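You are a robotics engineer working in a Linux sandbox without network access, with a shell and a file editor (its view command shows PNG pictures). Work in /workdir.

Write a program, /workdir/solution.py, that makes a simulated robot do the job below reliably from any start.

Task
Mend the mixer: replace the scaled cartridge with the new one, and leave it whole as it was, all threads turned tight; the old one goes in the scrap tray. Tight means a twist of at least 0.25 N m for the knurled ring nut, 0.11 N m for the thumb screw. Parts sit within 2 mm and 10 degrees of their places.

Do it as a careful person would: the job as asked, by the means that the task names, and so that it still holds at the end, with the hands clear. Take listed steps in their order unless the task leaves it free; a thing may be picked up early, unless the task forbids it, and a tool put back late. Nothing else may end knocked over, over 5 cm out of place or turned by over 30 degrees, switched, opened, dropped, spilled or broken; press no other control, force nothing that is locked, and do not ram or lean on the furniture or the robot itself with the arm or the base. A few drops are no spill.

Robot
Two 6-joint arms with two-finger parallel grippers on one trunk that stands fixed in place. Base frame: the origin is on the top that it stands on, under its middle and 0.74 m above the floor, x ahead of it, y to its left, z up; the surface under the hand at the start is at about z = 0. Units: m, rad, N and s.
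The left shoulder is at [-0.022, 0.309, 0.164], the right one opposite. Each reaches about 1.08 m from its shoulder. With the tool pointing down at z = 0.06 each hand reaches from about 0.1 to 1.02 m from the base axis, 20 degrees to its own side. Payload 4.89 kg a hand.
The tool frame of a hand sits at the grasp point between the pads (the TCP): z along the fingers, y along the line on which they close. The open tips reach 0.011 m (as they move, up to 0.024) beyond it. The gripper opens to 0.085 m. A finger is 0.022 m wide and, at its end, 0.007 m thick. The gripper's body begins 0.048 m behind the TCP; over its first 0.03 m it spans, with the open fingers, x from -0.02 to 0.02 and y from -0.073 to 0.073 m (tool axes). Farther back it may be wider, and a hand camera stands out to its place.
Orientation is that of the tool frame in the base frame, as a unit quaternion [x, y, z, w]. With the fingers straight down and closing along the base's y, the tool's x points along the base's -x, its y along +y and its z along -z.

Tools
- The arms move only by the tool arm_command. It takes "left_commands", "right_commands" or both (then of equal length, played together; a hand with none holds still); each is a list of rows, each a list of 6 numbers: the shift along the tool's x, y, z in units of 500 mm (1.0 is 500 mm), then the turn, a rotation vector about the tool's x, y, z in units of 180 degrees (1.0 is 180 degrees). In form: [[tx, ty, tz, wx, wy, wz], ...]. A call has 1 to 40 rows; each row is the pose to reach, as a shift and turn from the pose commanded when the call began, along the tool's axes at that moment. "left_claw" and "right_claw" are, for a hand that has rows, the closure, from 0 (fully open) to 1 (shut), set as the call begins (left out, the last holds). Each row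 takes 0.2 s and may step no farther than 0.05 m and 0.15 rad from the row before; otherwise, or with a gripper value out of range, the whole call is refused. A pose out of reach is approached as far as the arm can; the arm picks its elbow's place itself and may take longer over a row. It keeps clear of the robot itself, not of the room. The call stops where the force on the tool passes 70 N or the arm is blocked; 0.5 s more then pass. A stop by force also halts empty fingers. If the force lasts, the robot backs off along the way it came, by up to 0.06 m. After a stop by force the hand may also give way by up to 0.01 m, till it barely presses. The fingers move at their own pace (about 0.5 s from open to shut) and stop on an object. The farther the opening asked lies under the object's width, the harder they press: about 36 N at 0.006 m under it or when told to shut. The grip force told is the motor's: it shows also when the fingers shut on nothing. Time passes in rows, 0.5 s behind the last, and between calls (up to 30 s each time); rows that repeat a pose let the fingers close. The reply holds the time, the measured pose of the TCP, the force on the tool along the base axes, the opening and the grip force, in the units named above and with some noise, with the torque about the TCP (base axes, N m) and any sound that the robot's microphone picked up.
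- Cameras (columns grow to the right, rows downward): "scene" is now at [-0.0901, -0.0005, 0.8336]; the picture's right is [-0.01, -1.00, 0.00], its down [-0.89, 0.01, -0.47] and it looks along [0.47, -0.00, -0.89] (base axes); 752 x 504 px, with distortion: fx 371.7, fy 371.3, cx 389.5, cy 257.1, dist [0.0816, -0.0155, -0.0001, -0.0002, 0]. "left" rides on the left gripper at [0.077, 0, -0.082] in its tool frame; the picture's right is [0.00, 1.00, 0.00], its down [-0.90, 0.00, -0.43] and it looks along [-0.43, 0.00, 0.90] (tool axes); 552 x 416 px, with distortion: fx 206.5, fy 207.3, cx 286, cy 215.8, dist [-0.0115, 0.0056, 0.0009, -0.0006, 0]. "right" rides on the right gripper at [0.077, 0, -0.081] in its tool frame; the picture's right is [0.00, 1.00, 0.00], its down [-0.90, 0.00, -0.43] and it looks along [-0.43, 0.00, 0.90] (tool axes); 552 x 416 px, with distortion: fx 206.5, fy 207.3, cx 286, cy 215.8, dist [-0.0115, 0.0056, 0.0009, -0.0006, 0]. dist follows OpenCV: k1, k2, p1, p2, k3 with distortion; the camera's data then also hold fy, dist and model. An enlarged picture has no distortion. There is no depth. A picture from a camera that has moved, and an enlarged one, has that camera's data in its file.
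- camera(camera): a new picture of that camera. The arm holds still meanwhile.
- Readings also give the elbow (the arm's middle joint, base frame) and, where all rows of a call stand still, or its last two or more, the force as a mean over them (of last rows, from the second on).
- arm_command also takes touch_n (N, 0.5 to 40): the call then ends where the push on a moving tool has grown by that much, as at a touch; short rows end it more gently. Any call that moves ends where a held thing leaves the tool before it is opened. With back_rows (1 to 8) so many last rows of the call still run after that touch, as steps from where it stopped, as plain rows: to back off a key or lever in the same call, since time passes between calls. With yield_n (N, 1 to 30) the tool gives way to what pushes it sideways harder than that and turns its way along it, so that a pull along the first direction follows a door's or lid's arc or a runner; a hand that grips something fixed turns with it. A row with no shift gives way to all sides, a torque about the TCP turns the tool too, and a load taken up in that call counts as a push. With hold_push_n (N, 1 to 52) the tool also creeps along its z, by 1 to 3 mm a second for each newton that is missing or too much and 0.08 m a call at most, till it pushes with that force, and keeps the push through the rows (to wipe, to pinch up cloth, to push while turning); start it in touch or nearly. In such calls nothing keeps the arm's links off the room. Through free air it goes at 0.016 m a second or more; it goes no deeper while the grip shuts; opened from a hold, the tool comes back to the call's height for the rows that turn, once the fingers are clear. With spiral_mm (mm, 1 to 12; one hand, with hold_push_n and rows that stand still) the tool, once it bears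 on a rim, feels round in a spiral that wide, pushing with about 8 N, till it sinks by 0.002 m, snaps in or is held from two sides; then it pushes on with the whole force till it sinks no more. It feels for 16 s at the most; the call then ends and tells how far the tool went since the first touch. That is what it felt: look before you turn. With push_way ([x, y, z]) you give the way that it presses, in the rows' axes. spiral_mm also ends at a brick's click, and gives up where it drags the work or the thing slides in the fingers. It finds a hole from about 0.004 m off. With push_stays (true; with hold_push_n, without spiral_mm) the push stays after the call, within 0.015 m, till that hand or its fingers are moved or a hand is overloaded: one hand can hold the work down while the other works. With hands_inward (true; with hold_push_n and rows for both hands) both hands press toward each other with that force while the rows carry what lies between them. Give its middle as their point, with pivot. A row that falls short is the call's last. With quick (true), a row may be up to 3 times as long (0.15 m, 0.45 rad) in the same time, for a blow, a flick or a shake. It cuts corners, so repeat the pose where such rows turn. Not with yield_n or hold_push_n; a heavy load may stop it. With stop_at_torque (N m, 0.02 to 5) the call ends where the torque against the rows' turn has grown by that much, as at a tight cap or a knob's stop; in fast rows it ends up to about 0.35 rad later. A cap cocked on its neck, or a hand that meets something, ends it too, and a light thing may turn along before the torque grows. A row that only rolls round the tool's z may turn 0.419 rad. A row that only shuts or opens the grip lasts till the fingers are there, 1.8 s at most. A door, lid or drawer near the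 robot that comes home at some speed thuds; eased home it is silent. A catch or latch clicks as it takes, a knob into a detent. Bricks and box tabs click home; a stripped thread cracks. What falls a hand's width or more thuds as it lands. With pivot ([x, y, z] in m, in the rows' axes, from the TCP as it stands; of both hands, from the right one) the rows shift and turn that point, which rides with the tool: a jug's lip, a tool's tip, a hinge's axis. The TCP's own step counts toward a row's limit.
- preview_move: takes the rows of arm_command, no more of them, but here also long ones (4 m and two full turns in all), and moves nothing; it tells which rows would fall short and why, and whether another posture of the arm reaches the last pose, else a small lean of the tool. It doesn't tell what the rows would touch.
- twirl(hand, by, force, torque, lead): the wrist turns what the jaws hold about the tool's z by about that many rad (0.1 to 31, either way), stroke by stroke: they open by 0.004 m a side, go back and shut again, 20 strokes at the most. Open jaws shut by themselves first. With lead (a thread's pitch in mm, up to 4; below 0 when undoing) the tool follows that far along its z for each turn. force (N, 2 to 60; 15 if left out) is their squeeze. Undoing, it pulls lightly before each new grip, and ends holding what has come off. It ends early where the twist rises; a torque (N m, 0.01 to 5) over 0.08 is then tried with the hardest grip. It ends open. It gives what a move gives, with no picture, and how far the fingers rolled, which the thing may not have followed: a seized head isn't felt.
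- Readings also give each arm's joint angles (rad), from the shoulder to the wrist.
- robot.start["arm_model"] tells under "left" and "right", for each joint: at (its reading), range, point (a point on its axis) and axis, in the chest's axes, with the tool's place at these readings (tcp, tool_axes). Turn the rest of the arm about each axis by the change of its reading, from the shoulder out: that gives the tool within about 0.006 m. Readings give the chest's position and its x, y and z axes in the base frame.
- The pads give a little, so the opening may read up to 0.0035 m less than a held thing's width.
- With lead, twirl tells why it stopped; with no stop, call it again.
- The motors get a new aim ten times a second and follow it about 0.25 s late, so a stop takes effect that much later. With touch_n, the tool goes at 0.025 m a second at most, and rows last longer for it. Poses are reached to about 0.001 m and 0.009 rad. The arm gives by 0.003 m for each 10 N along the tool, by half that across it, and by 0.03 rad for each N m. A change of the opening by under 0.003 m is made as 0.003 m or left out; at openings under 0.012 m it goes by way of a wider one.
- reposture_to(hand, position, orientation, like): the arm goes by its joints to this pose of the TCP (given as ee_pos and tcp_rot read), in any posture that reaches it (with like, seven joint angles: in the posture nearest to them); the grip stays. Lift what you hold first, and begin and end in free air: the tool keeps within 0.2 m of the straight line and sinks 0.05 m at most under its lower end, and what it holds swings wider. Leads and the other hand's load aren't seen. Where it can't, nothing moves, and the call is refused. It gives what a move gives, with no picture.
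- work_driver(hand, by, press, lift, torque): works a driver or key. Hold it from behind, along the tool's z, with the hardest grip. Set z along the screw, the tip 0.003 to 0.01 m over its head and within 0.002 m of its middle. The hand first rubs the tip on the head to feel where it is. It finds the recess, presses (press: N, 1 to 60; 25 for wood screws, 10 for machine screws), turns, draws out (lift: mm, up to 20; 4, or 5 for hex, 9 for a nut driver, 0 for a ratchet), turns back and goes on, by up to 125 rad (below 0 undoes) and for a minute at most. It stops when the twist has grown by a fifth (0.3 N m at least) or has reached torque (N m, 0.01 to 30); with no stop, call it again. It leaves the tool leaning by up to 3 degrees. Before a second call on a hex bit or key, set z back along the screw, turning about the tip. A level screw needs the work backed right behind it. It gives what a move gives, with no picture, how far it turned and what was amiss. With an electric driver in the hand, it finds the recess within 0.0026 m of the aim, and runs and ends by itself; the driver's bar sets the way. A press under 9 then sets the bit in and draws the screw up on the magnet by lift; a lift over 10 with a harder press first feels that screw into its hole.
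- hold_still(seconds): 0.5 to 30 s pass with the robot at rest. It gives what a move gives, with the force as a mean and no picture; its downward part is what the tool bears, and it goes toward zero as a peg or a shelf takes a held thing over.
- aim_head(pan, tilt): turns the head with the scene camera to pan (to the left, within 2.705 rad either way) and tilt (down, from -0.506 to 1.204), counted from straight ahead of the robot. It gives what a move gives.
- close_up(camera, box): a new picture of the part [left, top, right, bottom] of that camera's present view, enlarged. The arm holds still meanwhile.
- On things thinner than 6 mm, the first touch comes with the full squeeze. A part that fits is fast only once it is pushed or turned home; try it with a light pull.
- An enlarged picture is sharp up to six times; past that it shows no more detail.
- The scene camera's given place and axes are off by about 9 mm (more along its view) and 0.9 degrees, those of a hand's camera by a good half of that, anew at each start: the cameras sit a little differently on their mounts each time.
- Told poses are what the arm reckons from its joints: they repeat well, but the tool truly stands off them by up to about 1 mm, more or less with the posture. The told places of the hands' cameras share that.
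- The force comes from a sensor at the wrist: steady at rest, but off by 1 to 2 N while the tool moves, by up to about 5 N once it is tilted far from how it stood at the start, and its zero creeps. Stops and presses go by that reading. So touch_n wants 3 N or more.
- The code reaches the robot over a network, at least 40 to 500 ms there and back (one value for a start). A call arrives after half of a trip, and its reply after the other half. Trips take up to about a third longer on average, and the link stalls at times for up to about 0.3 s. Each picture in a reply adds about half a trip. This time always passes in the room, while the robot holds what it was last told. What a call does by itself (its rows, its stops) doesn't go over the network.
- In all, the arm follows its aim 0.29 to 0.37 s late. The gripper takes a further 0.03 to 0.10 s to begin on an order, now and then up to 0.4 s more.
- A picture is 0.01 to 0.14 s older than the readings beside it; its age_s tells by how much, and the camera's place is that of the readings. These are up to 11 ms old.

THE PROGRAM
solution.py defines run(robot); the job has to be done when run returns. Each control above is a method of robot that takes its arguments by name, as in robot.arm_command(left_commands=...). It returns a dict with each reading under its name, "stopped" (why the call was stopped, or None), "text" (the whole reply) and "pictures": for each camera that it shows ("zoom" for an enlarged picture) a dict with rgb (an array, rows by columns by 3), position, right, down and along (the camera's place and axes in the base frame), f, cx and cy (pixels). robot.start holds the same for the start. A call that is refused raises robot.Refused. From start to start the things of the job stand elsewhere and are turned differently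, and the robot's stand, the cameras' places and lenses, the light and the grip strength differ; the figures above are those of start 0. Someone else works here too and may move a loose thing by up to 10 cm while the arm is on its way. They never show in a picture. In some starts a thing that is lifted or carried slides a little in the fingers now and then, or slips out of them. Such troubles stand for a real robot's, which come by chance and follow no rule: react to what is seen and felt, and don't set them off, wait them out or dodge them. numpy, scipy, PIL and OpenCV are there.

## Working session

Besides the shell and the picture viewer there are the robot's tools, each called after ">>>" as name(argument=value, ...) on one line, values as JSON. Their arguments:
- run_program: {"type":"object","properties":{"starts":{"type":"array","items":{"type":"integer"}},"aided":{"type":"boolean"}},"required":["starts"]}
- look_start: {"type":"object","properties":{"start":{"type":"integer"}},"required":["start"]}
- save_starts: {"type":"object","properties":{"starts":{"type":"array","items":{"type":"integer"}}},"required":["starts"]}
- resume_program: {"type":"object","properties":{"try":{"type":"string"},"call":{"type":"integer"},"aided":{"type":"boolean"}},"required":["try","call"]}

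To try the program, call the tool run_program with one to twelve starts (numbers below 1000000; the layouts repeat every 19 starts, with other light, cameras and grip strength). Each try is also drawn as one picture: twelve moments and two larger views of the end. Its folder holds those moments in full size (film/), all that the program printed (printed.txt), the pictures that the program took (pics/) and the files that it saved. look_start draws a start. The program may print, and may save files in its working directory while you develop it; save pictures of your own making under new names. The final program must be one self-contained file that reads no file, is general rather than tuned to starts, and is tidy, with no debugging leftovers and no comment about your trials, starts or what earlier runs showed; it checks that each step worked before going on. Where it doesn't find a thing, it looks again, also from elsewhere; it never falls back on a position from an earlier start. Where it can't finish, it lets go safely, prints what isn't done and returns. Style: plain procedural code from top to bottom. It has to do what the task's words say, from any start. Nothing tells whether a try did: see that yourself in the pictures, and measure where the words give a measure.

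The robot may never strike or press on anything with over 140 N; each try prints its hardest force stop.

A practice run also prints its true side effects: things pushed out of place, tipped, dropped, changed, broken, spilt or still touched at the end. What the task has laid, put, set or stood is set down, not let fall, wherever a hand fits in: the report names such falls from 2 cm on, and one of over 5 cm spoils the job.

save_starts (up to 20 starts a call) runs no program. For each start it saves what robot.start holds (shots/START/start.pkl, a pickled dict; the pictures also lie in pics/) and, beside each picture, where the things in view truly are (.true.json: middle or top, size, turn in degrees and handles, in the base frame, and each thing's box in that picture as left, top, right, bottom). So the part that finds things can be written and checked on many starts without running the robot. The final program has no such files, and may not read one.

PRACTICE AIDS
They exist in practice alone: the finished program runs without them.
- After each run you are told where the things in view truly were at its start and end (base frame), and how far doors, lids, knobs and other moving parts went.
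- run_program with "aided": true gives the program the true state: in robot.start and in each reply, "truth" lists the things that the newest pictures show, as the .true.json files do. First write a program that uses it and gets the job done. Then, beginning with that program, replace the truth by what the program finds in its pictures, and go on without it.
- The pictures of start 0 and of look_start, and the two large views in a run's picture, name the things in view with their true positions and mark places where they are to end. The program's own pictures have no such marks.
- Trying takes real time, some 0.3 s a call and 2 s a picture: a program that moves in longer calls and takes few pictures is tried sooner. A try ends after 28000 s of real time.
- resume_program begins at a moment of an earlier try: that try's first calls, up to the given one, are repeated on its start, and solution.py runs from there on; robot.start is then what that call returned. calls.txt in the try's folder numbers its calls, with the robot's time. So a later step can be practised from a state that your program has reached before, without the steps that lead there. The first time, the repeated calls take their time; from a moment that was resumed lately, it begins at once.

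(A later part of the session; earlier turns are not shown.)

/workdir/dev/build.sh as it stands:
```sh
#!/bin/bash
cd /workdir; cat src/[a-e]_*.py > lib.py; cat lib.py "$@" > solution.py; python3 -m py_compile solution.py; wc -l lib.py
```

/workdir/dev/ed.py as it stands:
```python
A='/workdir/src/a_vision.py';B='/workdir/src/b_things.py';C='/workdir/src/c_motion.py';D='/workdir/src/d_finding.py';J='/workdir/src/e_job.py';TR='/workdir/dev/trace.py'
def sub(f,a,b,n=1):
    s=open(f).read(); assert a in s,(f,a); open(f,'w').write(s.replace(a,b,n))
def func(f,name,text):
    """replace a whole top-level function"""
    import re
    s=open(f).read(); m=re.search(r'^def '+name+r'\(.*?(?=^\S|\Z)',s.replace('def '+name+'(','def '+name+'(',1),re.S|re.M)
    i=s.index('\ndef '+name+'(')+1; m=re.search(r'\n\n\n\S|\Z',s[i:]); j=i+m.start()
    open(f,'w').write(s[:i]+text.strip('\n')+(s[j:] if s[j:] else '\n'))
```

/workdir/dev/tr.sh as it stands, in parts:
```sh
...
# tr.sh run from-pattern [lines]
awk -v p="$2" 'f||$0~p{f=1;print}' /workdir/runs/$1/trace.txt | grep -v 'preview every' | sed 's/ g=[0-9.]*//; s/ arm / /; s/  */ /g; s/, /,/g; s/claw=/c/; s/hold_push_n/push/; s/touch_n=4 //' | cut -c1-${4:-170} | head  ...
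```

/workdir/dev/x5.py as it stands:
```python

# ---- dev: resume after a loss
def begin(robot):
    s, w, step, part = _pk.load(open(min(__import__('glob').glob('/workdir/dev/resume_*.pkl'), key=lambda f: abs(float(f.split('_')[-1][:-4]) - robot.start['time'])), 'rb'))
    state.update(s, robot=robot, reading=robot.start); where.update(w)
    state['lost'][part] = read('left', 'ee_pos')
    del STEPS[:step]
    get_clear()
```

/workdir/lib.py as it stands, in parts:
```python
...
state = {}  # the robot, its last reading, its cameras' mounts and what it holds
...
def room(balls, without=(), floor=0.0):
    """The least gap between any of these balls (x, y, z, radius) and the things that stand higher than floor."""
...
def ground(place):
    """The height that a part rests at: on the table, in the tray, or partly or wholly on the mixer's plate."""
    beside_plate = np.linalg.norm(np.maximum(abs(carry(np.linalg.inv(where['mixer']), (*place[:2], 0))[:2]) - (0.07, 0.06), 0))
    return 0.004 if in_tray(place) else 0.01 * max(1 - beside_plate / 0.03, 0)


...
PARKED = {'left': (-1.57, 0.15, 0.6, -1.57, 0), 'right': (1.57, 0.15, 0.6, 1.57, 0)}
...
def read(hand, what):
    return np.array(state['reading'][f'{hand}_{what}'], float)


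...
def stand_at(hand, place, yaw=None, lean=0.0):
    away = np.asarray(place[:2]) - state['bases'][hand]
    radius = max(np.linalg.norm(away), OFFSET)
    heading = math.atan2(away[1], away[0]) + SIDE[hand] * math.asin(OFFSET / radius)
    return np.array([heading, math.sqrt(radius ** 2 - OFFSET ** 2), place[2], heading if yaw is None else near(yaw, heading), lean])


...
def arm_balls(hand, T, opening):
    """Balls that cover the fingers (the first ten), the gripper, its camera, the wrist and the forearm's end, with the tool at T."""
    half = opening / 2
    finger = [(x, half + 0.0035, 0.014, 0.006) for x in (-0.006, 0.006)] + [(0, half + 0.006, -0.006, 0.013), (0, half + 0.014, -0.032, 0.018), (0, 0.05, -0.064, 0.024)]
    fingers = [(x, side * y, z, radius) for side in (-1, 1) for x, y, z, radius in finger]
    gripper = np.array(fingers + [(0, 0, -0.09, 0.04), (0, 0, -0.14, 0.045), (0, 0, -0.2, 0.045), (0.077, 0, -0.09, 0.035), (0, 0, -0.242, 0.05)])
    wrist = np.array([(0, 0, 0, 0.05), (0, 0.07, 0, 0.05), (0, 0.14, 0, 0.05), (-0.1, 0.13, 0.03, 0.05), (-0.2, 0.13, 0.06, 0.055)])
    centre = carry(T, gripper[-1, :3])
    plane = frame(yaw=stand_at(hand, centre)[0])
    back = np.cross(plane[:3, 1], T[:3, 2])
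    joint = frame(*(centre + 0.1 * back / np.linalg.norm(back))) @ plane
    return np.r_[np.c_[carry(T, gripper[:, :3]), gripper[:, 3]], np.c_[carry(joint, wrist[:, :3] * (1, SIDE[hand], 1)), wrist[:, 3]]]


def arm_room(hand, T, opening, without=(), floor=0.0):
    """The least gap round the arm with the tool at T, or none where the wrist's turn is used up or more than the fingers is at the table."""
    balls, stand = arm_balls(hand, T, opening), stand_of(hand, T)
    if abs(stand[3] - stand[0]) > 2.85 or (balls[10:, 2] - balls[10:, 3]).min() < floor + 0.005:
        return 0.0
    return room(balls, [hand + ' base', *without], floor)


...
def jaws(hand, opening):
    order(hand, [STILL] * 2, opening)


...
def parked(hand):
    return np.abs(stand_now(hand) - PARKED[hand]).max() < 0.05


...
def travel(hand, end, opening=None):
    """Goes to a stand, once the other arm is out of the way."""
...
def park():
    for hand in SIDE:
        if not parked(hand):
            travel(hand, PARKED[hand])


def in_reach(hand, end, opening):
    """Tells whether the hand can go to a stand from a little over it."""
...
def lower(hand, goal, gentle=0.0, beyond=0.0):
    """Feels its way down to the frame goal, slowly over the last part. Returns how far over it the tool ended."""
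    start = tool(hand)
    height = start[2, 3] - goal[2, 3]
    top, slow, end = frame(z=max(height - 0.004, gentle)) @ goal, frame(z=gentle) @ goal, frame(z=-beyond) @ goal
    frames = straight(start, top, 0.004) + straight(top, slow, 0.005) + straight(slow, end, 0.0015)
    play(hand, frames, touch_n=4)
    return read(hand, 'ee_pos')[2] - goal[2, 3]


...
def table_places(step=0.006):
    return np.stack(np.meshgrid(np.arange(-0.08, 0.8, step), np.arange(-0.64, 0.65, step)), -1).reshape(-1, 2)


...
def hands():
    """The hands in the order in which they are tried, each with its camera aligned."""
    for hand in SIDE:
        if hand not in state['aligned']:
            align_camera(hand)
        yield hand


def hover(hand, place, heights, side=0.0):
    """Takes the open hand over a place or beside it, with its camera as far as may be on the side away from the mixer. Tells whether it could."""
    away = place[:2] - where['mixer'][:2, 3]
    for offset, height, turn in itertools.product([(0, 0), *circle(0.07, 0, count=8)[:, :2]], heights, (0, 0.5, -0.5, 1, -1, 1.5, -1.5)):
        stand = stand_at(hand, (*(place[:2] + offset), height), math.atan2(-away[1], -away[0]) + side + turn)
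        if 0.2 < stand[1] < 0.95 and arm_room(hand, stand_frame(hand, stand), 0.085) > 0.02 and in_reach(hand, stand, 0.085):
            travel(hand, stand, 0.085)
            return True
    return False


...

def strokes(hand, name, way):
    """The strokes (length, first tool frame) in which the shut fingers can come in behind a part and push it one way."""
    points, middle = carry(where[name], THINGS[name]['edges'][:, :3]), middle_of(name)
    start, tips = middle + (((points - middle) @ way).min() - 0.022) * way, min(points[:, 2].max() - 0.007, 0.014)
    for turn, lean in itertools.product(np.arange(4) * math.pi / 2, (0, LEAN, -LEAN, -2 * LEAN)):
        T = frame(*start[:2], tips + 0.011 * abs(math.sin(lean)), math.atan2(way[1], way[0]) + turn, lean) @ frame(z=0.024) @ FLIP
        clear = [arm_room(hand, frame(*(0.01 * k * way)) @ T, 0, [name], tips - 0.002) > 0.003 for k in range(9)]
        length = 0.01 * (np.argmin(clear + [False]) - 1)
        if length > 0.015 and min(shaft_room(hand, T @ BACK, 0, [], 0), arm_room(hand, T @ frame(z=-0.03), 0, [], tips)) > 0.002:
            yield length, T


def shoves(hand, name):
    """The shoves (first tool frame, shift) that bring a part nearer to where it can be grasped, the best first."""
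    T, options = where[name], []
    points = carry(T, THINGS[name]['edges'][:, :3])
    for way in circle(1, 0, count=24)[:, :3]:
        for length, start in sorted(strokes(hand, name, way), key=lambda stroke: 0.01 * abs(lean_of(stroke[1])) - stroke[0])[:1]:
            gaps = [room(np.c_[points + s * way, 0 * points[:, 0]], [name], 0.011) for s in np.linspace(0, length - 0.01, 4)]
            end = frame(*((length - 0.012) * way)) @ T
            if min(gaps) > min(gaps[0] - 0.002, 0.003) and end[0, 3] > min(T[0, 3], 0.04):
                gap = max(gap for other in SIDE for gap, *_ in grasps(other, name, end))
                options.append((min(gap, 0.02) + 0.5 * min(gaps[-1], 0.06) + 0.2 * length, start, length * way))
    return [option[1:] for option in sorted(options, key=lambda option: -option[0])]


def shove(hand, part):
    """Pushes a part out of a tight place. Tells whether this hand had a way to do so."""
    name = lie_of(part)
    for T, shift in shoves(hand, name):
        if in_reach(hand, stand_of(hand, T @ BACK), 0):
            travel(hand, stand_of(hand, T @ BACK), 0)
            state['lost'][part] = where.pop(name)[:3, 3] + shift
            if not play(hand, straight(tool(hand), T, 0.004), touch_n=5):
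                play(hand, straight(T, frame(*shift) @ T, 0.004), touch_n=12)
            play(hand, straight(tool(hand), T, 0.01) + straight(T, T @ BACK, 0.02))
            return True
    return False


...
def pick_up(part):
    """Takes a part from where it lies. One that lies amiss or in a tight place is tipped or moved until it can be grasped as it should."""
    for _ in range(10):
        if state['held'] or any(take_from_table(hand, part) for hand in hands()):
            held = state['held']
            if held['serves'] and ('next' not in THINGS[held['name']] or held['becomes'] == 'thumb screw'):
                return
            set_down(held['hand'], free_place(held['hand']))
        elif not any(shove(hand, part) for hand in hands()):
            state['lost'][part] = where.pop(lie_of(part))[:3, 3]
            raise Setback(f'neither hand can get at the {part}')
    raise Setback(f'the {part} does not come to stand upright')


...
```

```bash
cd /workdir && cat > /tmp/ed6.py <<'E'
import sys; sys.path.insert(0,'/workdir/dev')
from ed import *
sub(C,'''    finger = [(x, half + 0.0035, 0.014, 0.006) for x in (-0.006, 0.006)] + [(0, half + 0.006, -0.006, 0.013), (0, half + 0.014, -0.032, 0.018), (0, 0.05, -0.064, 0.024)]
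''','''    finger = [(-0.006, half + 0.0035, 0.014, 0.006), (0.006, half + 0.0035, 0.014, 0.006), (0, half + 0.006, -0.006, 0.013),
              (0, half + 0.014, -0.032, 0.018), (0, min(half + 0.04, 0.05), -0.064, 0.024)]
''')
sub(C,'''or none where the wrist's turn is used up or more than the fingers is at the table."""''','''or -1 where the wrist's turn is used up or more than the fingers is at the table."""''')
sub(C,'''        return 0.0
    return room(balls''','''        return -1.0
    return room(balls''')
sub(J,'def strokes(hand, name, way):','def strokes(hand, name, way, least):')
sub(J,'tips - 0.002) > 0.003 for k','tips - 0.002) > least for k')
sub(J,'0, [], tips)) > 0.002:','0, [], tips)) > least:')
sub(J,'def shoves(hand, name):','def shoves(hand, name, least):')
sub(J,'strokes(hand, name, way), key','strokes(hand, name, way, least), key')
sub(J,'''def shove(hand, part):
    """Pushes a part out of a tight place. Tells whether this hand had a way to do so."""''','''def shove(hand, part, least):
    """Pushes a part gently out of a tight place, with at least this gap round the arm. Tells whether this hand had a way to do so."""''')
sub(J,'in shoves(hand, name):','in shoves(hand, name, least):')
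sub(J,'any(shove(hand, part) for hand in hands())','any(shove(hand, part, least) for least in (0.003, -0.003) for hand in hands())')
# stay over the table; park with open jaws
sub(D,'np.arange(-0.08, 0.8, step)','np.arange(-0.04, 0.82, step)')
sub(D,'''        stand = stand_at(hand, (*(place[:2] + offset), height), math.atan2(-away[1], -away[0]) + side + turn)
        if 0.2 < stand[1] < 0.95 and arm_room''','''        x, y = place[:2] + offset
        stand = stand_at(hand, (x, y, height), math.atan2(-away[1], -away[0]) + side + turn)
        if x > -0.04 and abs(y) < 0.64 and 0.2 < stand[1] < 0.95 and arm_room''')
sub(C,'''        if not parked(hand):
            travel(hand, PARKED[hand])
''','''        if not parked(hand):
            travel(hand, PARKED[hand])
        if not state['held'] and read(hand, 'width') < 0.08:
            jaws(hand, 0.085)
''')
E
python3 /tmp/ed6.py; dev/build.sh dev/trace.py dev/x5.py
```

```text
1527 lib.py
```

>>> resume_program(try="035_start127", call=146, aided=true)

```text
start 127: the program ran to its end; ended at 995 s after 163 calls; force stops 0; side effects: mx worn was dropped, not set down; picture: runs/039_start127/film.png
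truly, at the start (base frame, m): new cartridge middle [0.117, -0.271, 0.042], turned 18.0 degrees; mixer lever middle [0.245, -0.041, 0.188], turned -90.0 degrees; chrome shroud middle [0.245, -0.08, 0.161], turned -90.0 degrees; thumb screw middle [0.245, -0.08, 0.199], turned -90.0 degrees; scrap top [0.26, 0.21, 0.004], turned -90.0 degrees; leaflet middle [0.447, -0.061, 0.133], turned -89.0 degrees; scrap tray middle [0.26, 0.21, 0.016], turned -90.0 degrees
truly, at the end (base frame, m): new cartridge middle [0.369, 0.383, 0.017], turned -71.0 degrees; mixer lever middle [0.058, -0.174, 0.013], turned -170.0 degrees; knurled ring nut middle [0.572, 0.282, 0.007], turned 74.0 degrees; chrome shroud middle [0.421, 0.26, 0.011], turned 53.0 degrees; thumb screw middle [0.019, -0.18, 0.024], turned -5.0 degrees; scaled cartridge middle [0.288, -0.044, 0.029], turned -149.0 degrees; scrap top [0.26, 0.214, 0.004], turned -89.0 degrees
While trying to put the old cartridge in the scrap tray: stopped in row 11 (right hand): the arm was blocked (upper arm on something outside); the commanded pose is now the measured one.
While trying to put the old cartridge in the scrap tray: the scrap tray is out of reach.
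While trying to put the old cartridge in the scrap tray: the scrap tray is out of reach.
While trying to put the old cartridge in the scrap tray: the scrap tray is out of reach.
Not done: put the old cartridge in the scrap tray; fit the new cartridge; fit the ring nut and turn it tight; fit the shroud; fit the lever; turn the thumb screw tight.
calls 163 time 994.7
```

>>> resume_program(try="035_start129", call=127, aided=true)

```text
start 129: the program ran to its end; ended at 759 s after 208 calls; force stops 0; side effects: none; picture: runs/040_start129/film.png
truly, at the start (base frame, m): new cartridge middle [0.359, -0.043, 0.042], turned -169.0 degrees; mixer lever middle [0.295, -0.09, 0.188], turned -90.0 degrees; chrome shroud middle [0.295, -0.13, 0.161], turned -90.0 degrees; thumb screw middle [0.295, -0.13, 0.199], turned -90.0 degrees; scrap top [0.31, 0.16, 0.004], turned -90.0 degrees; leaflet middle [0.622, -0.11, 0.133], turned -106.0 degrees
truly, at the end (base frame, m): new cartridge middle [0.295, -0.13, 0.153], turned -89.0 degrees; mixer lever middle [0.294, -0.09, 0.187], turned -89.0 degrees; knurled ring nut middle [0.295, -0.13, 0.158], turned -148.0 degrees; chrome shroud middle [0.295, -0.13, 0.161], turned 158.0 degrees; thumb screw middle [0.295, -0.13, 0.199], turned 63.0 degrees; scaled cartridge middle [0.312, 0.159, 0.046], turned 30.0 degrees; scrap top [0.31, 0.16, 0.004], turned -90.0 degrees
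The mixer is mended.
calls 208 time 759.0
```

>>> resume_program(try="035_start125", call=73, aided=true)

```text
start 125: the program ran to its end; ended at 976 s after 289 calls; force stops 0; side effects: none; picture: runs/041_start125/film.png
truly, at the start (base frame, m): new cartridge middle [0.15, -0.153, 0.042], turned -18.0 degrees; mixer lever middle [0.245, 0.059, 0.188], turned -90.0 degrees; chrome shroud middle [0.245, 0.02, 0.161], turned -90.0 degrees; thumb screw middle [0.245, 0.02, 0.199], turned -90.0 degrees; scrap top [0.26, 0.31, 0.004], turned -90.0 degrees; leaflet middle [0.493, 0.012, 0.133], turned -83.0 degrees
truly, at the end (base frame, m): mixer lever middle [0.245, 0.06, 0.187], turned -91.0 degrees; chrome shroud middle [0.245, 0.02, 0.161], turned 161.0 degrees; thumb screw middle [0.245, 0.02, 0.199], turned 47.0 degrees; scaled cartridge middle [0.26, 0.294, 0.046], turned -130.0 degrees; scrap top [0.26, 0.31, 0.004], turned -90.0 degrees
While trying to fit the shroud: the fingers did not get the shroud askew.
The mixer is mended.
calls 289 time 976.3
```

>>> resume_program(try="036_start140", call=79, aided=true)

```text
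start 140: the program ran to its end; ended at 830 s after 513 calls; force stops 0; side effects: none; picture: runs/042_start140/film.png
truly, at the start (base frame, m): new cartridge middle [0.4, 0.042, 0.042], turned 3.0 degrees; mixer lever middle [0.295, 0.059, 0.188], turned -90.0 degrees; chrome shroud middle [0.295, 0.02, 0.161], turned -90.0 degrees; thumb screw middle [0.295, 0.02, 0.199], turned -90.0 degrees; scrap top [0.31, 0.31, 0.004], turned -90.0 degrees; leaflet middle [0.585, -0.082, 0.133], turned -74.0 degrees
truly, at the end (base frame, m): new cartridge middle [0.295, 0.02, 0.153], turned -90.0 degrees; mixer lever middle [0.349, -0.166, 0.013], turned 41.0 degrees; knurled ring nut middle [0.295, 0.02, 0.158], turned -34.0 degrees; chrome shroud middle [-0.019, -0.327, 0.011], turned -136.0 degrees; thumb screw middle [0.38, -0.14, 0.024], turned -157.0 degrees; scaled cartridge middle [0.31, 0.31, 0.046], turned -41.0 degrees; scrap top [0.31, 0.31, 0.004], turned -90.0 degrees
While trying to fit the shroud: neither hand can get at the shroud.
While trying to fit the shroud: neither hand can get at the shroud.
While trying to fit the shroud: neither hand can get at the shroud.
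While trying to fit the shroud: the fingers did not get the shroud askew.
Not done: fit the shroud; fit the lever; turn the thumb screw tight.
calls 513 time 829.5
```

>>> resume_program(try="035_start130", call=192, aided=true)

```text
start 130: the program ran to its end; ended at 1641 s after 422 calls; force stops 0; side effects: none; picture: runs/043_start130/film.png
truly, at the start (base frame, m): new cartridge middle [0.285, -0.379, 0.042], turned 178.0 degrees; mixer lever middle [0.245, -0.09, 0.188], turned -90.0 degrees; chrome shroud middle [0.245, -0.13, 0.161], turned -90.0 degrees; thumb screw middle [0.245, -0.13, 0.199], turned -90.0 degrees; scrap top [0.26, 0.16, 0.004], turned -90.0 degrees; leaflet middle [0.444, -0.179, 0.133], turned -87.0 degrees
truly, at the end (base frame, m): new cartridge middle [0.245, -0.13, 0.153], turned -89.0 degrees; mixer lever middle [0.041, -0.19, 0.013], turned 15.0 degrees; knurled ring nut middle [0.775, 0.036, 0.007], turned -120.0 degrees; chrome shroud middle [0.42, 0.14, 0.011], turned -143.0 degrees; thumb screw middle [0.079, -0.18, 0.024], turned 178.0 degrees; scaled cartridge middle [0.26, 0.159, 0.046], turned 30.0 degrees; scrap top [0.26, 0.16, 0.004], turned -90.0 degrees
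While trying to fit the ring nut and turn it tight: the fingers did not get the ring nut askew.
While trying to fit the ring nut and turn it tight: neither hand can get at the ring nut.
While trying to fit the ring nut and turn it tight: the fingers did not get the ring nut askew.
While trying to fit the ring nut and turn it tight: the ring nut does not come to stand upright.
Not done: fit the ring nut and turn it tight; fit the shroud; fit the lever; turn the thumb screw tight.
calls 422 time 1640.5
```

>>> resume_program(try="035_start133", call=380, aided=true)

```text
start 133: the program ran to its end; ended at 1031 s after 73 calls; force stops 0; side effects: none; picture: runs/044_start133/film.png
truly, at the start (base frame, m): new cartridge middle [0.233, -0.302, 0.042], turned -6.0 degrees; mixer lever middle [0.245, -0.09, 0.188], turned -90.0 degrees; chrome shroud middle [0.245, -0.13, 0.161], turned -90.0 degrees; thumb screw middle [0.245, -0.13, 0.199], turned -90.0 degrees; scrap top [0.26, 0.16, 0.004], turned -90.0 degrees; leaflet middle [0.519, -0.174, 0.133], turned -98.0 degrees
truly, at the end (base frame, m): new cartridge middle [0.245, -0.13, 0.153], turned -90.0 degrees; mixer lever middle [0.245, -0.09, 0.187], turned -90.0 degrees; chrome shroud middle [0.245, -0.13, 0.161], turned 111.0 degrees; thumb screw middle [0.245, -0.13, 0.199], turned 26.0 degrees; scaled cartridge middle [0.26, 0.16, 0.046], turned -61.0 degrees; scrap top [0.26, 0.16, 0.004], turned -90.0 degrees
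The mixer is mended.
calls 73 time 1031.0
```

```bash
cd /workdir && grep -vE "^   -> (search|fit|likeness)|preview every|^spot|^hover|-> hover" runs/039_start127/trace.txt | sed 's/ g=[0-9.]*//; s/ arm / /; s/  */ /g; s/, /,/g; s/claw=/c/; s/touch_n=/T/' | awk '/^shove/{f=1} f' | cut -c1-175 | head -120
```

```text
shove left old cartridge
 -> shove False 
shove right old cartridge
 -> shove False 
shove left old cartridge
 #25 t=458.0 n=24 c1.0 p=[305.7 68.5 130.6] y=35.7 F=[0.1,0.7,0.0] Tz=0.01 w=0.0 
 #26 t=462.7 n=18 c1.0 p=[304.6 97.9 71.9] y=82.5 l=59 F=[0.5,-1.1,-0.2] Tz=-0.09 w=0.0 
 #27 t=467.4 T5 n=18 p=[297.2 38. 35.3] y=82.5 l=60 F=[0.8,-0.6,1.7] Tz=-0.12 w=0.0 
 #28 t=469.4 T12 n=5 p=[293.4 17.5 35.1] y=82.4 l=60 F=[1.3,-1.2,-0.4] Tz=-0.19 w=0.0 
 #29 t=471.9 n=7 p=[304.6 97.9 71.7] y=82.5 l=60 F=[0.6,-1.1,-0.4] Tz=-0.12 w=0.0 
 -> shove True 
take_from_table left old cartridge
seek old cartridge
 #30 t=479.7 n=33 p=[-76.3 268.1 599.2] y=-90.2 F=[0.0,0.4,-0.7] Tz=-0.01 w=0.0 
 #31 t=481.4 n=3 p=[-75.1 269.4 599.1] y=-90.0 F=[0.2,-0.1,-0.7] Tz=0.0 w=0.0 
 #32 t=483.5 n=2 c0.0 p=[-75.2 269.4 599.5] y=-89.8 F=[0.1,0.3,-0.2] Tz=0.0 w=0.0853 
 #33 camera scene scaled cartridge:[288 -44 30]y-150t90
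 -> spot True old cartridge lying <[ -33.4 -559.7 0. ] yaw 157.0 tilt 0.0>
 -> spot False 
 #35 t=493.3 n=23 c0.0 p=[282.1 -56.1 299.2] y=-148.0 F=[0.6,0.7,-0.1] Tz=0.01 w=0.0853 
 #36 camera left scaled cartridge:[288 -44 30]y-150t90
 -> spot True old cartridge lying <[341. 216.2 0. ] yaw -80.0 tilt 0.0>
 #38 t=502.1 n=13 c0.0 p=[338.3 222.1 160.2] y=-107.4 F=[0.0,0.8,-0.1] Tz=0.01 w=0.0853 
measure left old cartridge
 #39 close_up left scaled cartridge:[288 -44 30]y-150t90
 -> measure False 
 -> spot True old cartridge lying <[312. 235.9 0. ] yaw 90.0 tilt 0.0>
 #41 t=511.7 n=5 c0.0 p=[312.3 229.6 159.9] y=-102.3 F=[0.3,0.7,-0.4] Tz=0.0 w=0.0853 
measure left old cartridge
 #42 close_up left scaled cartridge:[288 -44 30]y-150t90
 -> measure False 
 -> spot True old cartridge lying <[341.4 194.3 0. ] yaw -76.0 tilt 0.0>
 #44 t=536.7 n=6 c0.0 p=[340.2 200.1 159.4] y=-109.0 F=[0.1,0.7,-0.1] Tz=0.01 w=0.0853 
measure left old cartridge
 #45 close_up left scaled cartridge:[288 -44 30]y-150t90
 -> measure False 
 #47 t=543.7 n=10 c0.0 p=[350.6 25.7 300.2] y=-134.8 F=[-0.2,0.9,-0.7] Tz=0.01 w=0.0853 
 #48 camera left scaled cartridge:[288 -44 30]y-150t90
 -> spot True old cartridge lying <[279.1 -38.9 0. ] yaw 120.0 tilt 0.0>
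 #50 t=551.3 n=7 c0.0 p=[282.8 -43.8 199.9] y=-135.7 F=[-0.2,0.6,-0.1] Tz=0.01 w=0.0853 
measure left old cartridge
 #51 close_up left scaled cartridge:[288 -44 30]y-150t90
 -> measure True old cartridge lying <[284.3 -36.6 16.8] yaw 119.7 tilt 1.3>
 -> seek True 
 -> take_from_table False 
take_from_table right old cartridge
 -> take_from_table False 
shove left old cartridge
 -> shove False 
shove right old cartridge
 -> shove False 
shove left old cartridge
 #53 t=566.5 n=23 c1.0 p=[305.7 67.8 130.7] y=33.8 F=[0.2,0.0,-0.9] Tz=0.01 w=0.0 
 #54 t=571.1 n=18 c1.0 p=[304.9 98.2 71.4] y=82.6 l=60 F=[1.2,-1.6,-0.3] Tz=-0.19 w=0.0 
 #55 t=575.9 T5 n=18 p=[297.9 38.5 35.5] y=82.5 l=59 F=[1.5,-1.5,-0.3] Tz=-0.23 w=0.0 
 #56 t=578.1 T12 n=5 p=[295.3 18.3 35.5] y=82.5 l=59 F=[1.2,-1.1,-0.5] Tz=-0.17 w=0.0 
 #57 t=580.6 n=7 p=[305.3 98.3 70.8] y=82.6 l=60 F=[1.2,-1.5,-0.3] Tz=-0.19 w=0.0 
 -> shove True 
take_from_table left old cartridge
seek old cartridge
 #58 t=588.4 n=33 p=[-73.2 268.7 601.9] y=-90.2 F=[0.0,0.6,-1.3] Tz=0.0 w=0.0 
 #59 t=590.0 n=3 p=[-74.4 269.4 599.8] y=-90.0 F=[0.0,0.5,-0.5] Tz=0.0 w=0.0 
 #60 t=592.1 n=2 c0.0 p=[-74.3 269.4 599.8] y=-90.0 F=[0.1,0.7,-0.7] Tz=0.0 w=0.0853 
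 #61 camera scene scaled cartridge:[288 -44 30]y-150t90
 -> spot True old cartridge lying <[ -33.4 -559.6 0. ] yaw 156.0 tilt 0.0>
 -> spot False 
 #63 t=601.1 n=23 c0.0 p=[281.4 -56.9 300.3] y=-147.3 F=[-0.2,0.6,-1.0] Tz=0.0 w=0.0853 
 #64 camera left scaled cartridge:[288 -44 30]y-150t90
 -> spot True old cartridge lying <[341. 218.2 0. ] yaw -80.0 tilt 0.0>
 #66 t=610.6 n=13 c0.0 p=[339.7 223.8 160.1] y=-107.7 F=[-0.1,0.6,-0.1] Tz=0.0 w=0.0853 
measure left old cartridge
 #67 close_up left scaled cartridge:[288 -44 30]y-150t90
 -> measure False 
 -> spot True old cartridge lying <[311.7 237.9 0. ] yaw 93.0 tilt 0.0>
 #69 t=633.2 n=5 c0.0 p=[312.6 231.9 160.1] y=-102.1 F=[0.4,0.5,-0.7] Tz=0.0 w=0.0853 
measure left old cartridge
 #70 close_up left scaled cartridge:[288 -44 30]y-150t90
 -> measure False 
 -> spot True old cartridge lying <[309. 182.2 0. ] yaw -100.0 tilt 0.0>
 #72 t=659.0 n=6 c0.0 p=[309.5 188.1 160. ] y=-103.6 F=[0.2,0.7,-0.6] Tz=-0.01 w=0.0853 
measure left old cartridge
 #73 close_up left scaled cartridge:[288 -44 30]y-150t90
 -> measure False 
 #75 t=680.8 n=9 c0.0 p=[351.6 25.2 299.7] y=-134.9 F=[-0.3,0.8,-1.1] Tz=-0.03 w=0.0853 
 #76 camera left scaled cartridge:[288 -44 30]y-150t90
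 -> spot True old cartridge lying <[279.3 -40.8 0. ] yaw 117.0 tilt 0.0>
 #78 t=689.0 n=7 c0.0 p=[281.6 -45.8 200.2] y=-137.4 F=[0.0,1.0,-0.6] Tz=0.0 w=0.0853 
measure left old cartridge
 #79 close_up left scaled cartridge:[288 -44 30]y-150t90
 -> measure True old cartridge lying <[284. -36.8 17. ] yaw 119.5 tilt 1.1>
 -> seek True 
 -> take_from_table False 
take_from_table right old cartridge
 -> take_from_table False 
shove left old cartridge
 -> shove False 
shove right old cartridge
 -> shove False 
shove left old cartridge
 #81 t=710.0 n=24 c1.0 p=[304.8 69.9 130.7] y=36.1 F=[-0.1,0.1,-0.5] Tz=0.0 w=0.0 
 #82 t=714.7 n=18 c1.0 p=[305.3 98.1 71.7] y=82.6 l=59 F=[0.7,-1.7,-0.8] Tz=-0.12 w=0.0 
 #83 t=719.4 T5 n=18 p=[297.8 38.3 35.2] y=82.5 l=59 F=[0.8,-1.8,-0.5] Tz=-0.13 w=0.0 
 #84 t=721.4 T12 n=5 p=[294.5 18. 35.8] y=82.6 l=60 F=[1.1,-1.6,-0.4] Tz=-0.17 w=0.0 
 #85 t=723.9 n=7 p=[305.7 98.4 70.8] y=82.5 l=60 F=[0.7,-2.0,-0.8] Tz=-0.15 w=0.0 
 -> shove True 
take_from_table left old cartridge
seek old cartridge
 #86 t=731.7 n=33 p=[-73.4 270.9 600.8] y=-90.2 F=[0.0,0.8,-0.6] Tz=0.0 w=0.0 
 #87 t=733.4 n=3 p=[-74.4 269.6 599.5] y=-90.0 F=[0.1,0.4,-0.2] Tz=-0.01 w=0.0 
 #88 t=735.5 n=2 c0.0 p=[-74.4 269.7 599.5] y=-90.0 F=[0.0,0.4,-0.6] Tz=-0.01 w=0.0853 
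 #89 camera scene scaled cartridge:[288 -44 29]y-149t90
 -> spot False 
 #91 t=744.0 n=23 c0.0 p=[280.6 -55.9 299.9] y=-147.0 F=[0.0,0.6,-0.7] Tz=0.01 w=0.0853 
 #92 camera left scaled cartridge:[288 -44 29]y-149t90
 -> spot True old cartridge lying <[339. 230.2 0. ] yaw -80.0 tilt 0.0>
 #94 t=753.9 n=14 c0.0 p=[340.1 235.2 159. ] y=-106.6 F=[0.3,0.7,-0.3] Tz=0.0 w=0.0853 
measure left old cartridge
 #95 close_up left scaled cartridge:[288 -44 29]y-149t90
 -> measure False 
 -> spot True old cartridge lying <[339.3 210.3 0. ] yaw -77.0 tilt 0.0>
```

View /workdir/runs/039_start127/film.png

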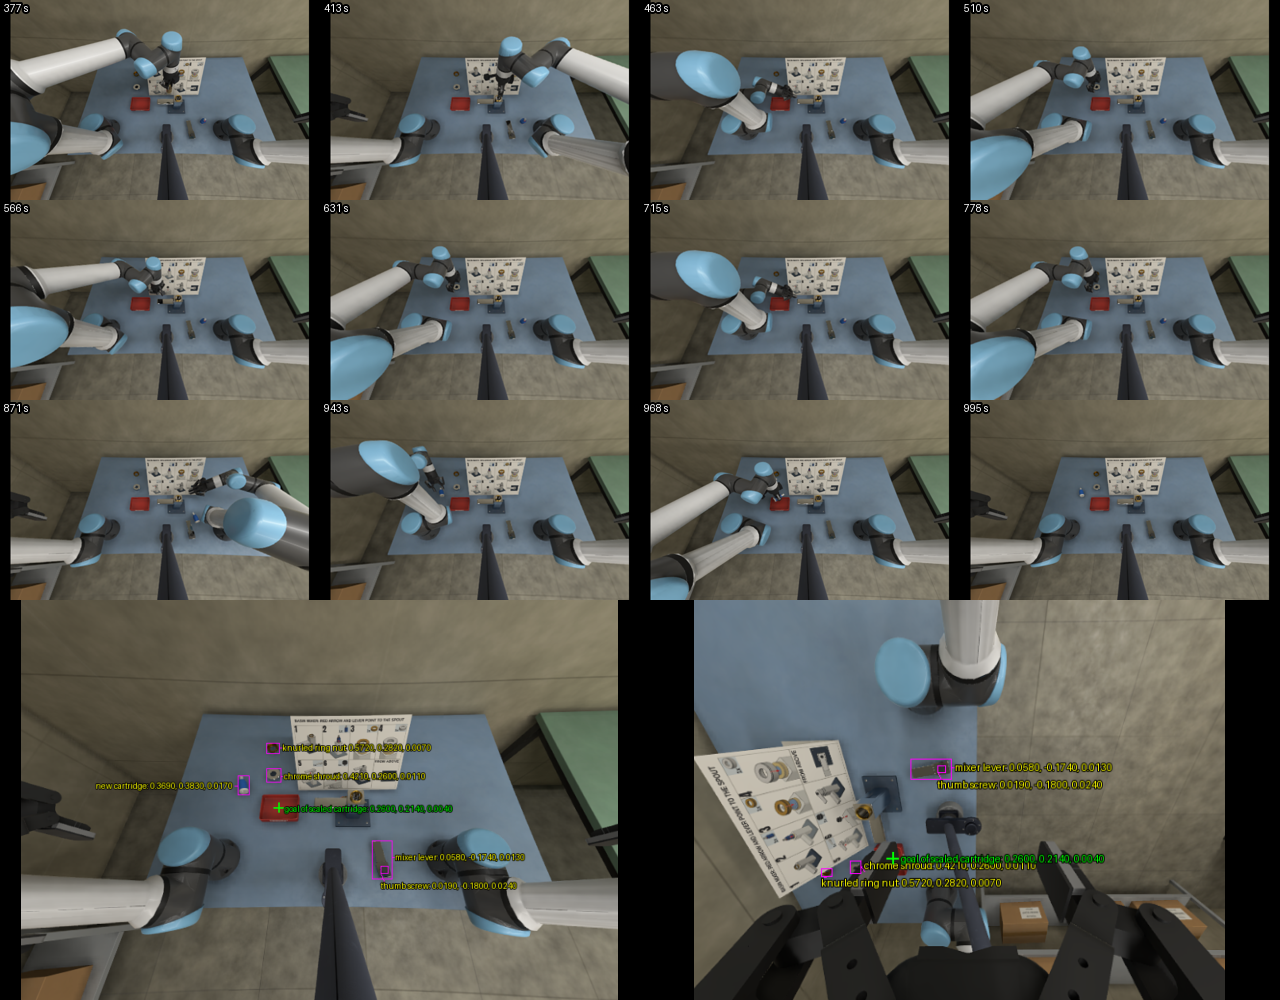

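```bash
cd /workdir && cat > dev/v.sh <<'E'
#!/bin/bash
# v.sh run from [lines] : moves and findings, compact
grep -vE "^   -> (search|fit|likeness)|preview every|^spot|^hover|-> hover|^measure|^seek|^take_from_table" /workdir/runs/$1/trace.txt | sed 's/ g=[0-9.]*//; s/ arm / /; s/  */ /g; s/, /,/g; s/claw=/c/; s/touch_n=/T/; s/ Tz=[-0-9.]*//; s/knurled //; s/chrome //' | awk -v p="$2" 'f||$0~p{f=1;print}' | grep -vE "${5:-^$}" | cut -c1-${4:-150} | head -n ${3:-100}
E
chmod +x dev/v.sh; dev/v.sh 041_start125 'camera scene' 14 150 't=.*c0.0'; echo ...; n=$(grep -n "did not get" runs/041_start125/trace.txt | head -1 | cut -d: -f1); sed -n "$((n-32)),$((n+2))p" runs/041_start125/trace.txt | grep -vE "^   -> (search|fit)|preview every" | cut -c1-190; echo ======; dev/v.sh 043_start130 'camera scene' 100 150 't=.*(c0.0|599|600|601)|preview'
```

```text
 #5 camera scene shroud:[ 153 -116 30]y14t114
 -> spot True shroud on edge <[ 156.8 -106.8 0. ] yaw 66.0 tilt 0.0>
 #8 close_up left shroud:[ 153 -116 30]y14t114
 -> measure True shroud askew <[ 156.1 -113.8 -0.7] yaw -89.8 tilt 0.0>
 -> seek True 
take_from_mixer ring nut
unscrew ring nut
 #9 t=217.7 n=24 c0.224 p=[221.8 -24. 244.6] y=-118.0 F=[-0.2,0.3,-0.1] w=0.0659 
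 #10 t=221.8 n=15 c0.224 p=[244.2 20.6 210.7] y=152.3 F=[-0.8,0.4,0.5] w=0.0659 
 #11 t=224.8 T4 n=10 p=[244.6 19.7 175.6] y=152.3 F=[-0.3,-0.5,0.5] w=0.0659 
 #12 t=226.7 n=2 c1.0 p=[244.8 19.9 175.8] y=152.3 F=[-0.3,1.2,1.4] w=0.0507 
 #13 t=230.9 n=16 p=[244.6 19.8 177. ] y=112.8 F=[-0.7,-0.5,0.3] w=0.0507 
 #14 t=232.9 n=2 c0.224 p=[244.6 19.8 176.9] y=112.7 F=[-0.2,0.3,0.8] w=0.0659 
 #15 t=236.8 n=14 p=[244.2 19.7 177.3] y=152.0 F=[-0.6,0.1,0.9] w=0.0659 
...
  #154 t=621.9 arm touch_n=4 n=9 p=[244.6  19.9 180.4] y=113.1 F=[-0.9, -0.3, 0.3] Tz=0.01 w=0.0663 g=0.0  
  #155 t=624.1 arm n=2 claw=1.0 p=[244.6  19.9 180.8] y=113.1 F=[-1.2, 0.4, 3.3] Tz=0.0 w=0.05 g=30.7  
  #156 t=628.4 arm stop_at_torque=0.12 n=14 p=[244.4  20.1 179.3] y=152.3 F=[-0.4, -0.1, 3.7] Tz=0.04 w=0.05 g=30.8  
  #157 t=630.0 arm n=2 claw=0.224 p=[244.3  19.7 178.1] y=152.1 F=[0.1, 0.6, 0.4] Tz=0.01 w=0.0663 g=0.1  
  #158 t=633.9 arm n=14 p=[244.6  20.2 179.2] y=113.1 F=[-0.4, -0.7, 0.3] Tz=-0.01 w=0.0669 g=0.1  
  #159 t=635.5 arm n=2 claw=1.0 p=[244.6  20.2 179.4] y=112.8 F=[-0.7, -0.1, 2.8] Tz=-0.01 w=0.0507 g=30.8  
  #160 t=639.7 arm stop_at_torque=0.12 n=14 p=[244.3  20.1 178. ] y=151.9 F=[0.8, 0.7, 2.7] Tz=-0.02 w=0.0507 g=30.5  
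  #161 t=642.1 arm n=2 claw=0.224 p=[244.3  20.1 177.9] y=151.9 F=[-0.1, 0.1, -0.1] Tz=0.0 w=0.0659 g=0.1  
  #162 t=646.1 arm n=14 p=[244.3  20.3 177.4] y=113.4 F=[0.0, 0.3, -0.3] Tz=0.0 w=0.0659 g=0.1  
  #163 t=648.3 arm n=2 claw=1.0 p=[244.4  20.3 177.6] y=113.3 F=[0.8, 0.8, 0.6] Tz=0.01 w=0.0507 g=30.3  
  #164 t=652.5 arm stop_at_torque=0.12 n=14 p=[244.3  20.2 176.1] y=152.3 F=[0.2, 0.8, 0.9] Tz=0.01 w=0.0507 g=30.6  
  #165 t=654.1 arm n=2 claw=0.224 p=[244.3  20.2 176. ] y=152.3 F=[-0.4, 0.0, 0.4] Tz=-0.01 w=0.0663 g=0.0  
  #166 t=658.0 arm n=14 p=[244.3  20.  175.7] y=113.1 F=[0.1, 0.6, 0.8] Tz=-0.01 w=0.0663 g=0.0  
  #167 t=660.2 arm n=2 claw=1.0 p=[244.6  20.  176. ] y=112.8 F=[-0.2, 0.9, 1.3] Tz=0.01 w=0.0503 g=30.3  
  #168 t=663.6 arm stop_at_torque=0.12 n=28 p=[244.7  20.1 175.5] y=-10.4 F=[0.0, 1.0, 0.9] Tz=-0.24 w=0.05 g=29.5 row 13: the torque grew by the amount asked 
  #169 t=675.9 twi hand=left by=1.5 force=30 torque=0.38 lead=1.5 p=[244.5  20.1 175.3] y=-20.7 F=[0.1, -0.1, 0.3] Tz=0.0 w=0.0749 g=0.1 the twist at the wrist rose to the torque asked for f
  #170 t=677.5 arm n=2 claw=0.224 p=[244.5  20.1 175.3] y=-20.7 F=[0.1, 0.1, 0.2] Tz=0.01 w=0.0669 g=0.2  
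check_seated ring nut
  #171 t=679.5 arm n=5 claw=0.224 p=[244.4  20.  232.5] y=-20.7 F=[-0.3, 0.0, 0.0] Tz=-0.01 w=0.0669 g=0.0  
measure_on_mixer left ring nut
  #172 close_up left knurled ring nut:[245  20 158]y35t0
   -> likeness 0.6453 
   -> measure_on_mixer (<[244.   19.9 152.6] yaw 90.1 tilt 0.4>, 0.6453) 
take_from_table left shroud
  #174 t=685.4 arm n=18 claw=0.082 p=[ 156.5 -120.8   86.2] y=-89.9 l=30 F=[1.8, -1.0, 2.5] Tz=0.13 w=0.0788 g=0.1  
  #176 t=689.4 arm touch_n=4 n=12 p=[ 156.  -120.2   42.1] y=-89.5 l=30 F=[2.3, -1.1, 2.3] Tz=0.16 w=0.0788 g=0.0  
  #177 t=691.4 arm n=2 claw=1.0 p=[ 156.  -120.2   42.2] y=-89.4 l=30 F=[2.8, -1.2, 2.8] Tz=0.2 w=0.0025 g=25.3  
  #178 t=693.4 arm n=2 claw=0.082 p=[ 156.  -120.2   42.2] y=-89.4 l=30 F=[2.4, -1.0, 2.6] Tz=0.17 w=0.0785 g=0.0  
  #179 t=695.2 arm n=4 p=[ 155.7 -119.9   82.5] y=-89.4 l=30 F=[2.3, -0.8, 1.1] Tz=0.15 w=0.0785 g=0.0  
  SETBACK in take_from_table the fingers did not get the shroud askew
  #180 t=696.8 arm n=2 claw=0.0 p=[ 155.7 -119.9   82.3] y=-89.4 l=30 F=[2.4, -1.0, 1.0] Tz=0.16 w=0.0851 g=0.1  
  #181 t=698.4 arm n=3 p=[ 155.9 -119.8  112.5] y=-89.4 l=30 F=[1.7, -0.7, 1.0] Tz=0.11 w=0.0851 g=0.0  
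======
 #3 camera scene ring nut:[769 81 7]y-95t180
 -> spot False 
 #6 camera left ring nut:[769 81 7]y-95t180
 -> spot True ring nut upside down <[768. 80. 0.] yaw -0.0 tilt 0.0>
align_camera right
 #9 camera right ring nut:[769 81 7]y-95t180
 #10 t=469.4 Rn=6 p=[ 242.6 -129.6 274.7] y=172.3 F=[0.2,0.4,0.1] w=0.0852 
 #11 close_up right ring nut:[769 81 7]y-95t180
 #12 t=473.9 Rn=16 p=[ 242.8 -129.9 275.4] y=80.7 F=[-0.1,0.0,0.0] w=0.0852 
 #13 close_up right ring nut:[769 81 7]y-95t180
 #14 t=478.4 Rn=16 p=[ 243.2 -129.8 274.7] y=-11.2 F=[0.2,0.2,-0.3] w=0.0852 
 #15 close_up right ring nut:[769 81 7]y-95t180
 #16 t=482.8 Rn=16 p=[ 243.1 -130. 275. ] y=-102.8 F=[0.3,0.0,0.0] w=0.0852 
 #17 close_up right ring nut:[769 81 7]y-95t180
 -> align_camera <[ 245.8 -128.8 0. ] yaw 89.9 tilt 0.0> 
 -> spot True ring nut on edge <[762.8 86.9 0. ] yaw 167.0 tilt 0.0>
 -> spot True ring nut on edge <[755.5 51.7 0. ] yaw 60.0 tilt 0.0>
 #18 t=492.2 Rn=23 p=[ -54.5 -235.7 528.1] y=66.7 F=[0.0,0.4,-0.5] w=0.0852 
 #22 camera left ring nut:[769 81 7]y-95t180
 -> spot False 
 #25 camera left ring nut:[769 81 7]y-95t180
 -> spot False 
 #28 camera left ring nut:[769 81 7]y-95t180
 -> spot False 
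 #32 camera left ring nut:[769 81 7]y-95t180
 -> spot False 
 #36 camera left ring nut:[769 81 7]y-95t180
 -> spot False 
 #40 camera left ring nut:[769 81 7]y-95t180
 -> spot False 
 #43 camera left ring nut:[769 81 7]y-95t180
 -> spot True ring nut on edge <[750.9 95.4 0. ] yaw 173.0 tilt 0.0>
 -> spot False 
 #46 camera left ring nut:[769 81 7]y-95t180
 -> spot False 
 -> seek False 
 #47 t=560.8 n=28 c0.224 p=[ 243.9 -130. 262.3] y=149.4 F=[0.7,0.3,-0.2] w=0.066 
 #48 close_up left ring nut:[769 81 7]y-95t180
 -> measure_on_mixer (<[ 245. -129.8 161. ] yaw 90.2 tilt 0.1>,0.2249) 
 #51 close_up left ring nut:[769 81 7]y-95t180
 #55 close_up left ring nut:[769 81 7]y-95t180
 #58 close_up left ring nut:[769 81 7]y-95t180
 #61 close_up left ring nut:[769 81 7]y-95t180
 -> seek_perched True 
 #63 t=613.3 n=20 c0.171 p=[271.2 -35.5 210.7] y=0.1 l=30 F=[-0.6,-1.0,0.9] w=0.0711 
 #65 t=616.8 T4 n=12 p=[270.5 -36.5 166.8] y=0.1 l=30 F=[-0.5,-0.7,0.3] w=0.0711 
 #66 t=618.4 n=2 c1.0 p=[270.4 -36.4 166.8] y=0.1 l=30 F=[-0.6,-0.7,0.4] w=0.0 
 #67 t=620.1 n=2 c0.171 p=[270.4 -36.4 166.7] y=0.1 l=30 F=[-0.2,-0.9,0.4] w=0.0705 
 #68 t=621.7 n=4 p=[270.4 -36.2 206.1] y=0.1 l=30 F=[-0.4,-0.8,-0.6] w=0.0705 
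 SETBACK in take_from_table the fingers did not get the ring nut askew
 #70 t=624.6 n=3 p=[271.2 -36.3 236.7] y=0.2 l=30 F=[-0.2,-1.5,-0.1] w=0.0825 
 #73 camera scene ring nut:[769 81 7]y-95t180
 -> spot False 
 #76 camera left ring nut:[769 81 7]y-95t180
 -> spot False 
 #79 camera left ring nut:[769 81 7]y-95t180
 -> spot False 
 #82 camera left ring nut:[769 81 7]y-95t180
 -> spot False 
 #85 camera left ring nut:[769 81 7]y-95t180
 -> spot False 
 #89 camera left ring nut:[769 81 7]y-95t180
 -> spot False 
 #93 camera left ring nut:[769 81 7]y-95t180
 -> spot False 
 #97 camera left ring nut:[769 81 7]y-95t180
 -> spot False 
 #100 camera left ring nut:[769 81 7]y-95t180
 -> spot True ring nut <[760. 88. 0.] yaw -0.0 tilt 0.0>
 -> spot False 
 #103 camera left ring nut:[769 81 7]y-95t180
 -> spot False 
 -> seek False 
 #104 t=702.1 n=28 c0.224 p=[ 246.2 -129.5 259.6] y=149.5 F=[0.1,0.2,0.5] w=0.0663 
 #105 close_up left ring nut:[769 81 7]y-95t180
 -> measure_on_mixer (<[ 244.9 -129.8 163.4] yaw 90.2 tilt 0.1>,0.2281) 
 #108 close_up left ring nut:[769 81 7]y-95t180
 #112 close_up left ring nut:[769 81 7]y-95t180
 #115 close_up left ring nut:[769 81 7]y-95t180
 -> seek_perched True 
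 -> take_from_table False 
 -> take_from_table False 
shove left ring nut
 -> shove False 
shove right ring nut
 -> shove False 
shove left ring nut
 -> shove False 
shove right ring nut
 -> shove False 
 #117 camera scene ring nut:[769 81 7]y-95t180
 -> spot False 
 #120 camera left ring nut:[769 81 7]y-95t180
 -> spot False 
 #123 camera left ring nut:[769 81 7]y-95t180
 -> spot False 
 #126 camera left ring nut:[769 81 7]y-95t180
 -> spot False 
 #129 camera left ring nut:[769 81 7]y-95t180
 -> spot False 
```

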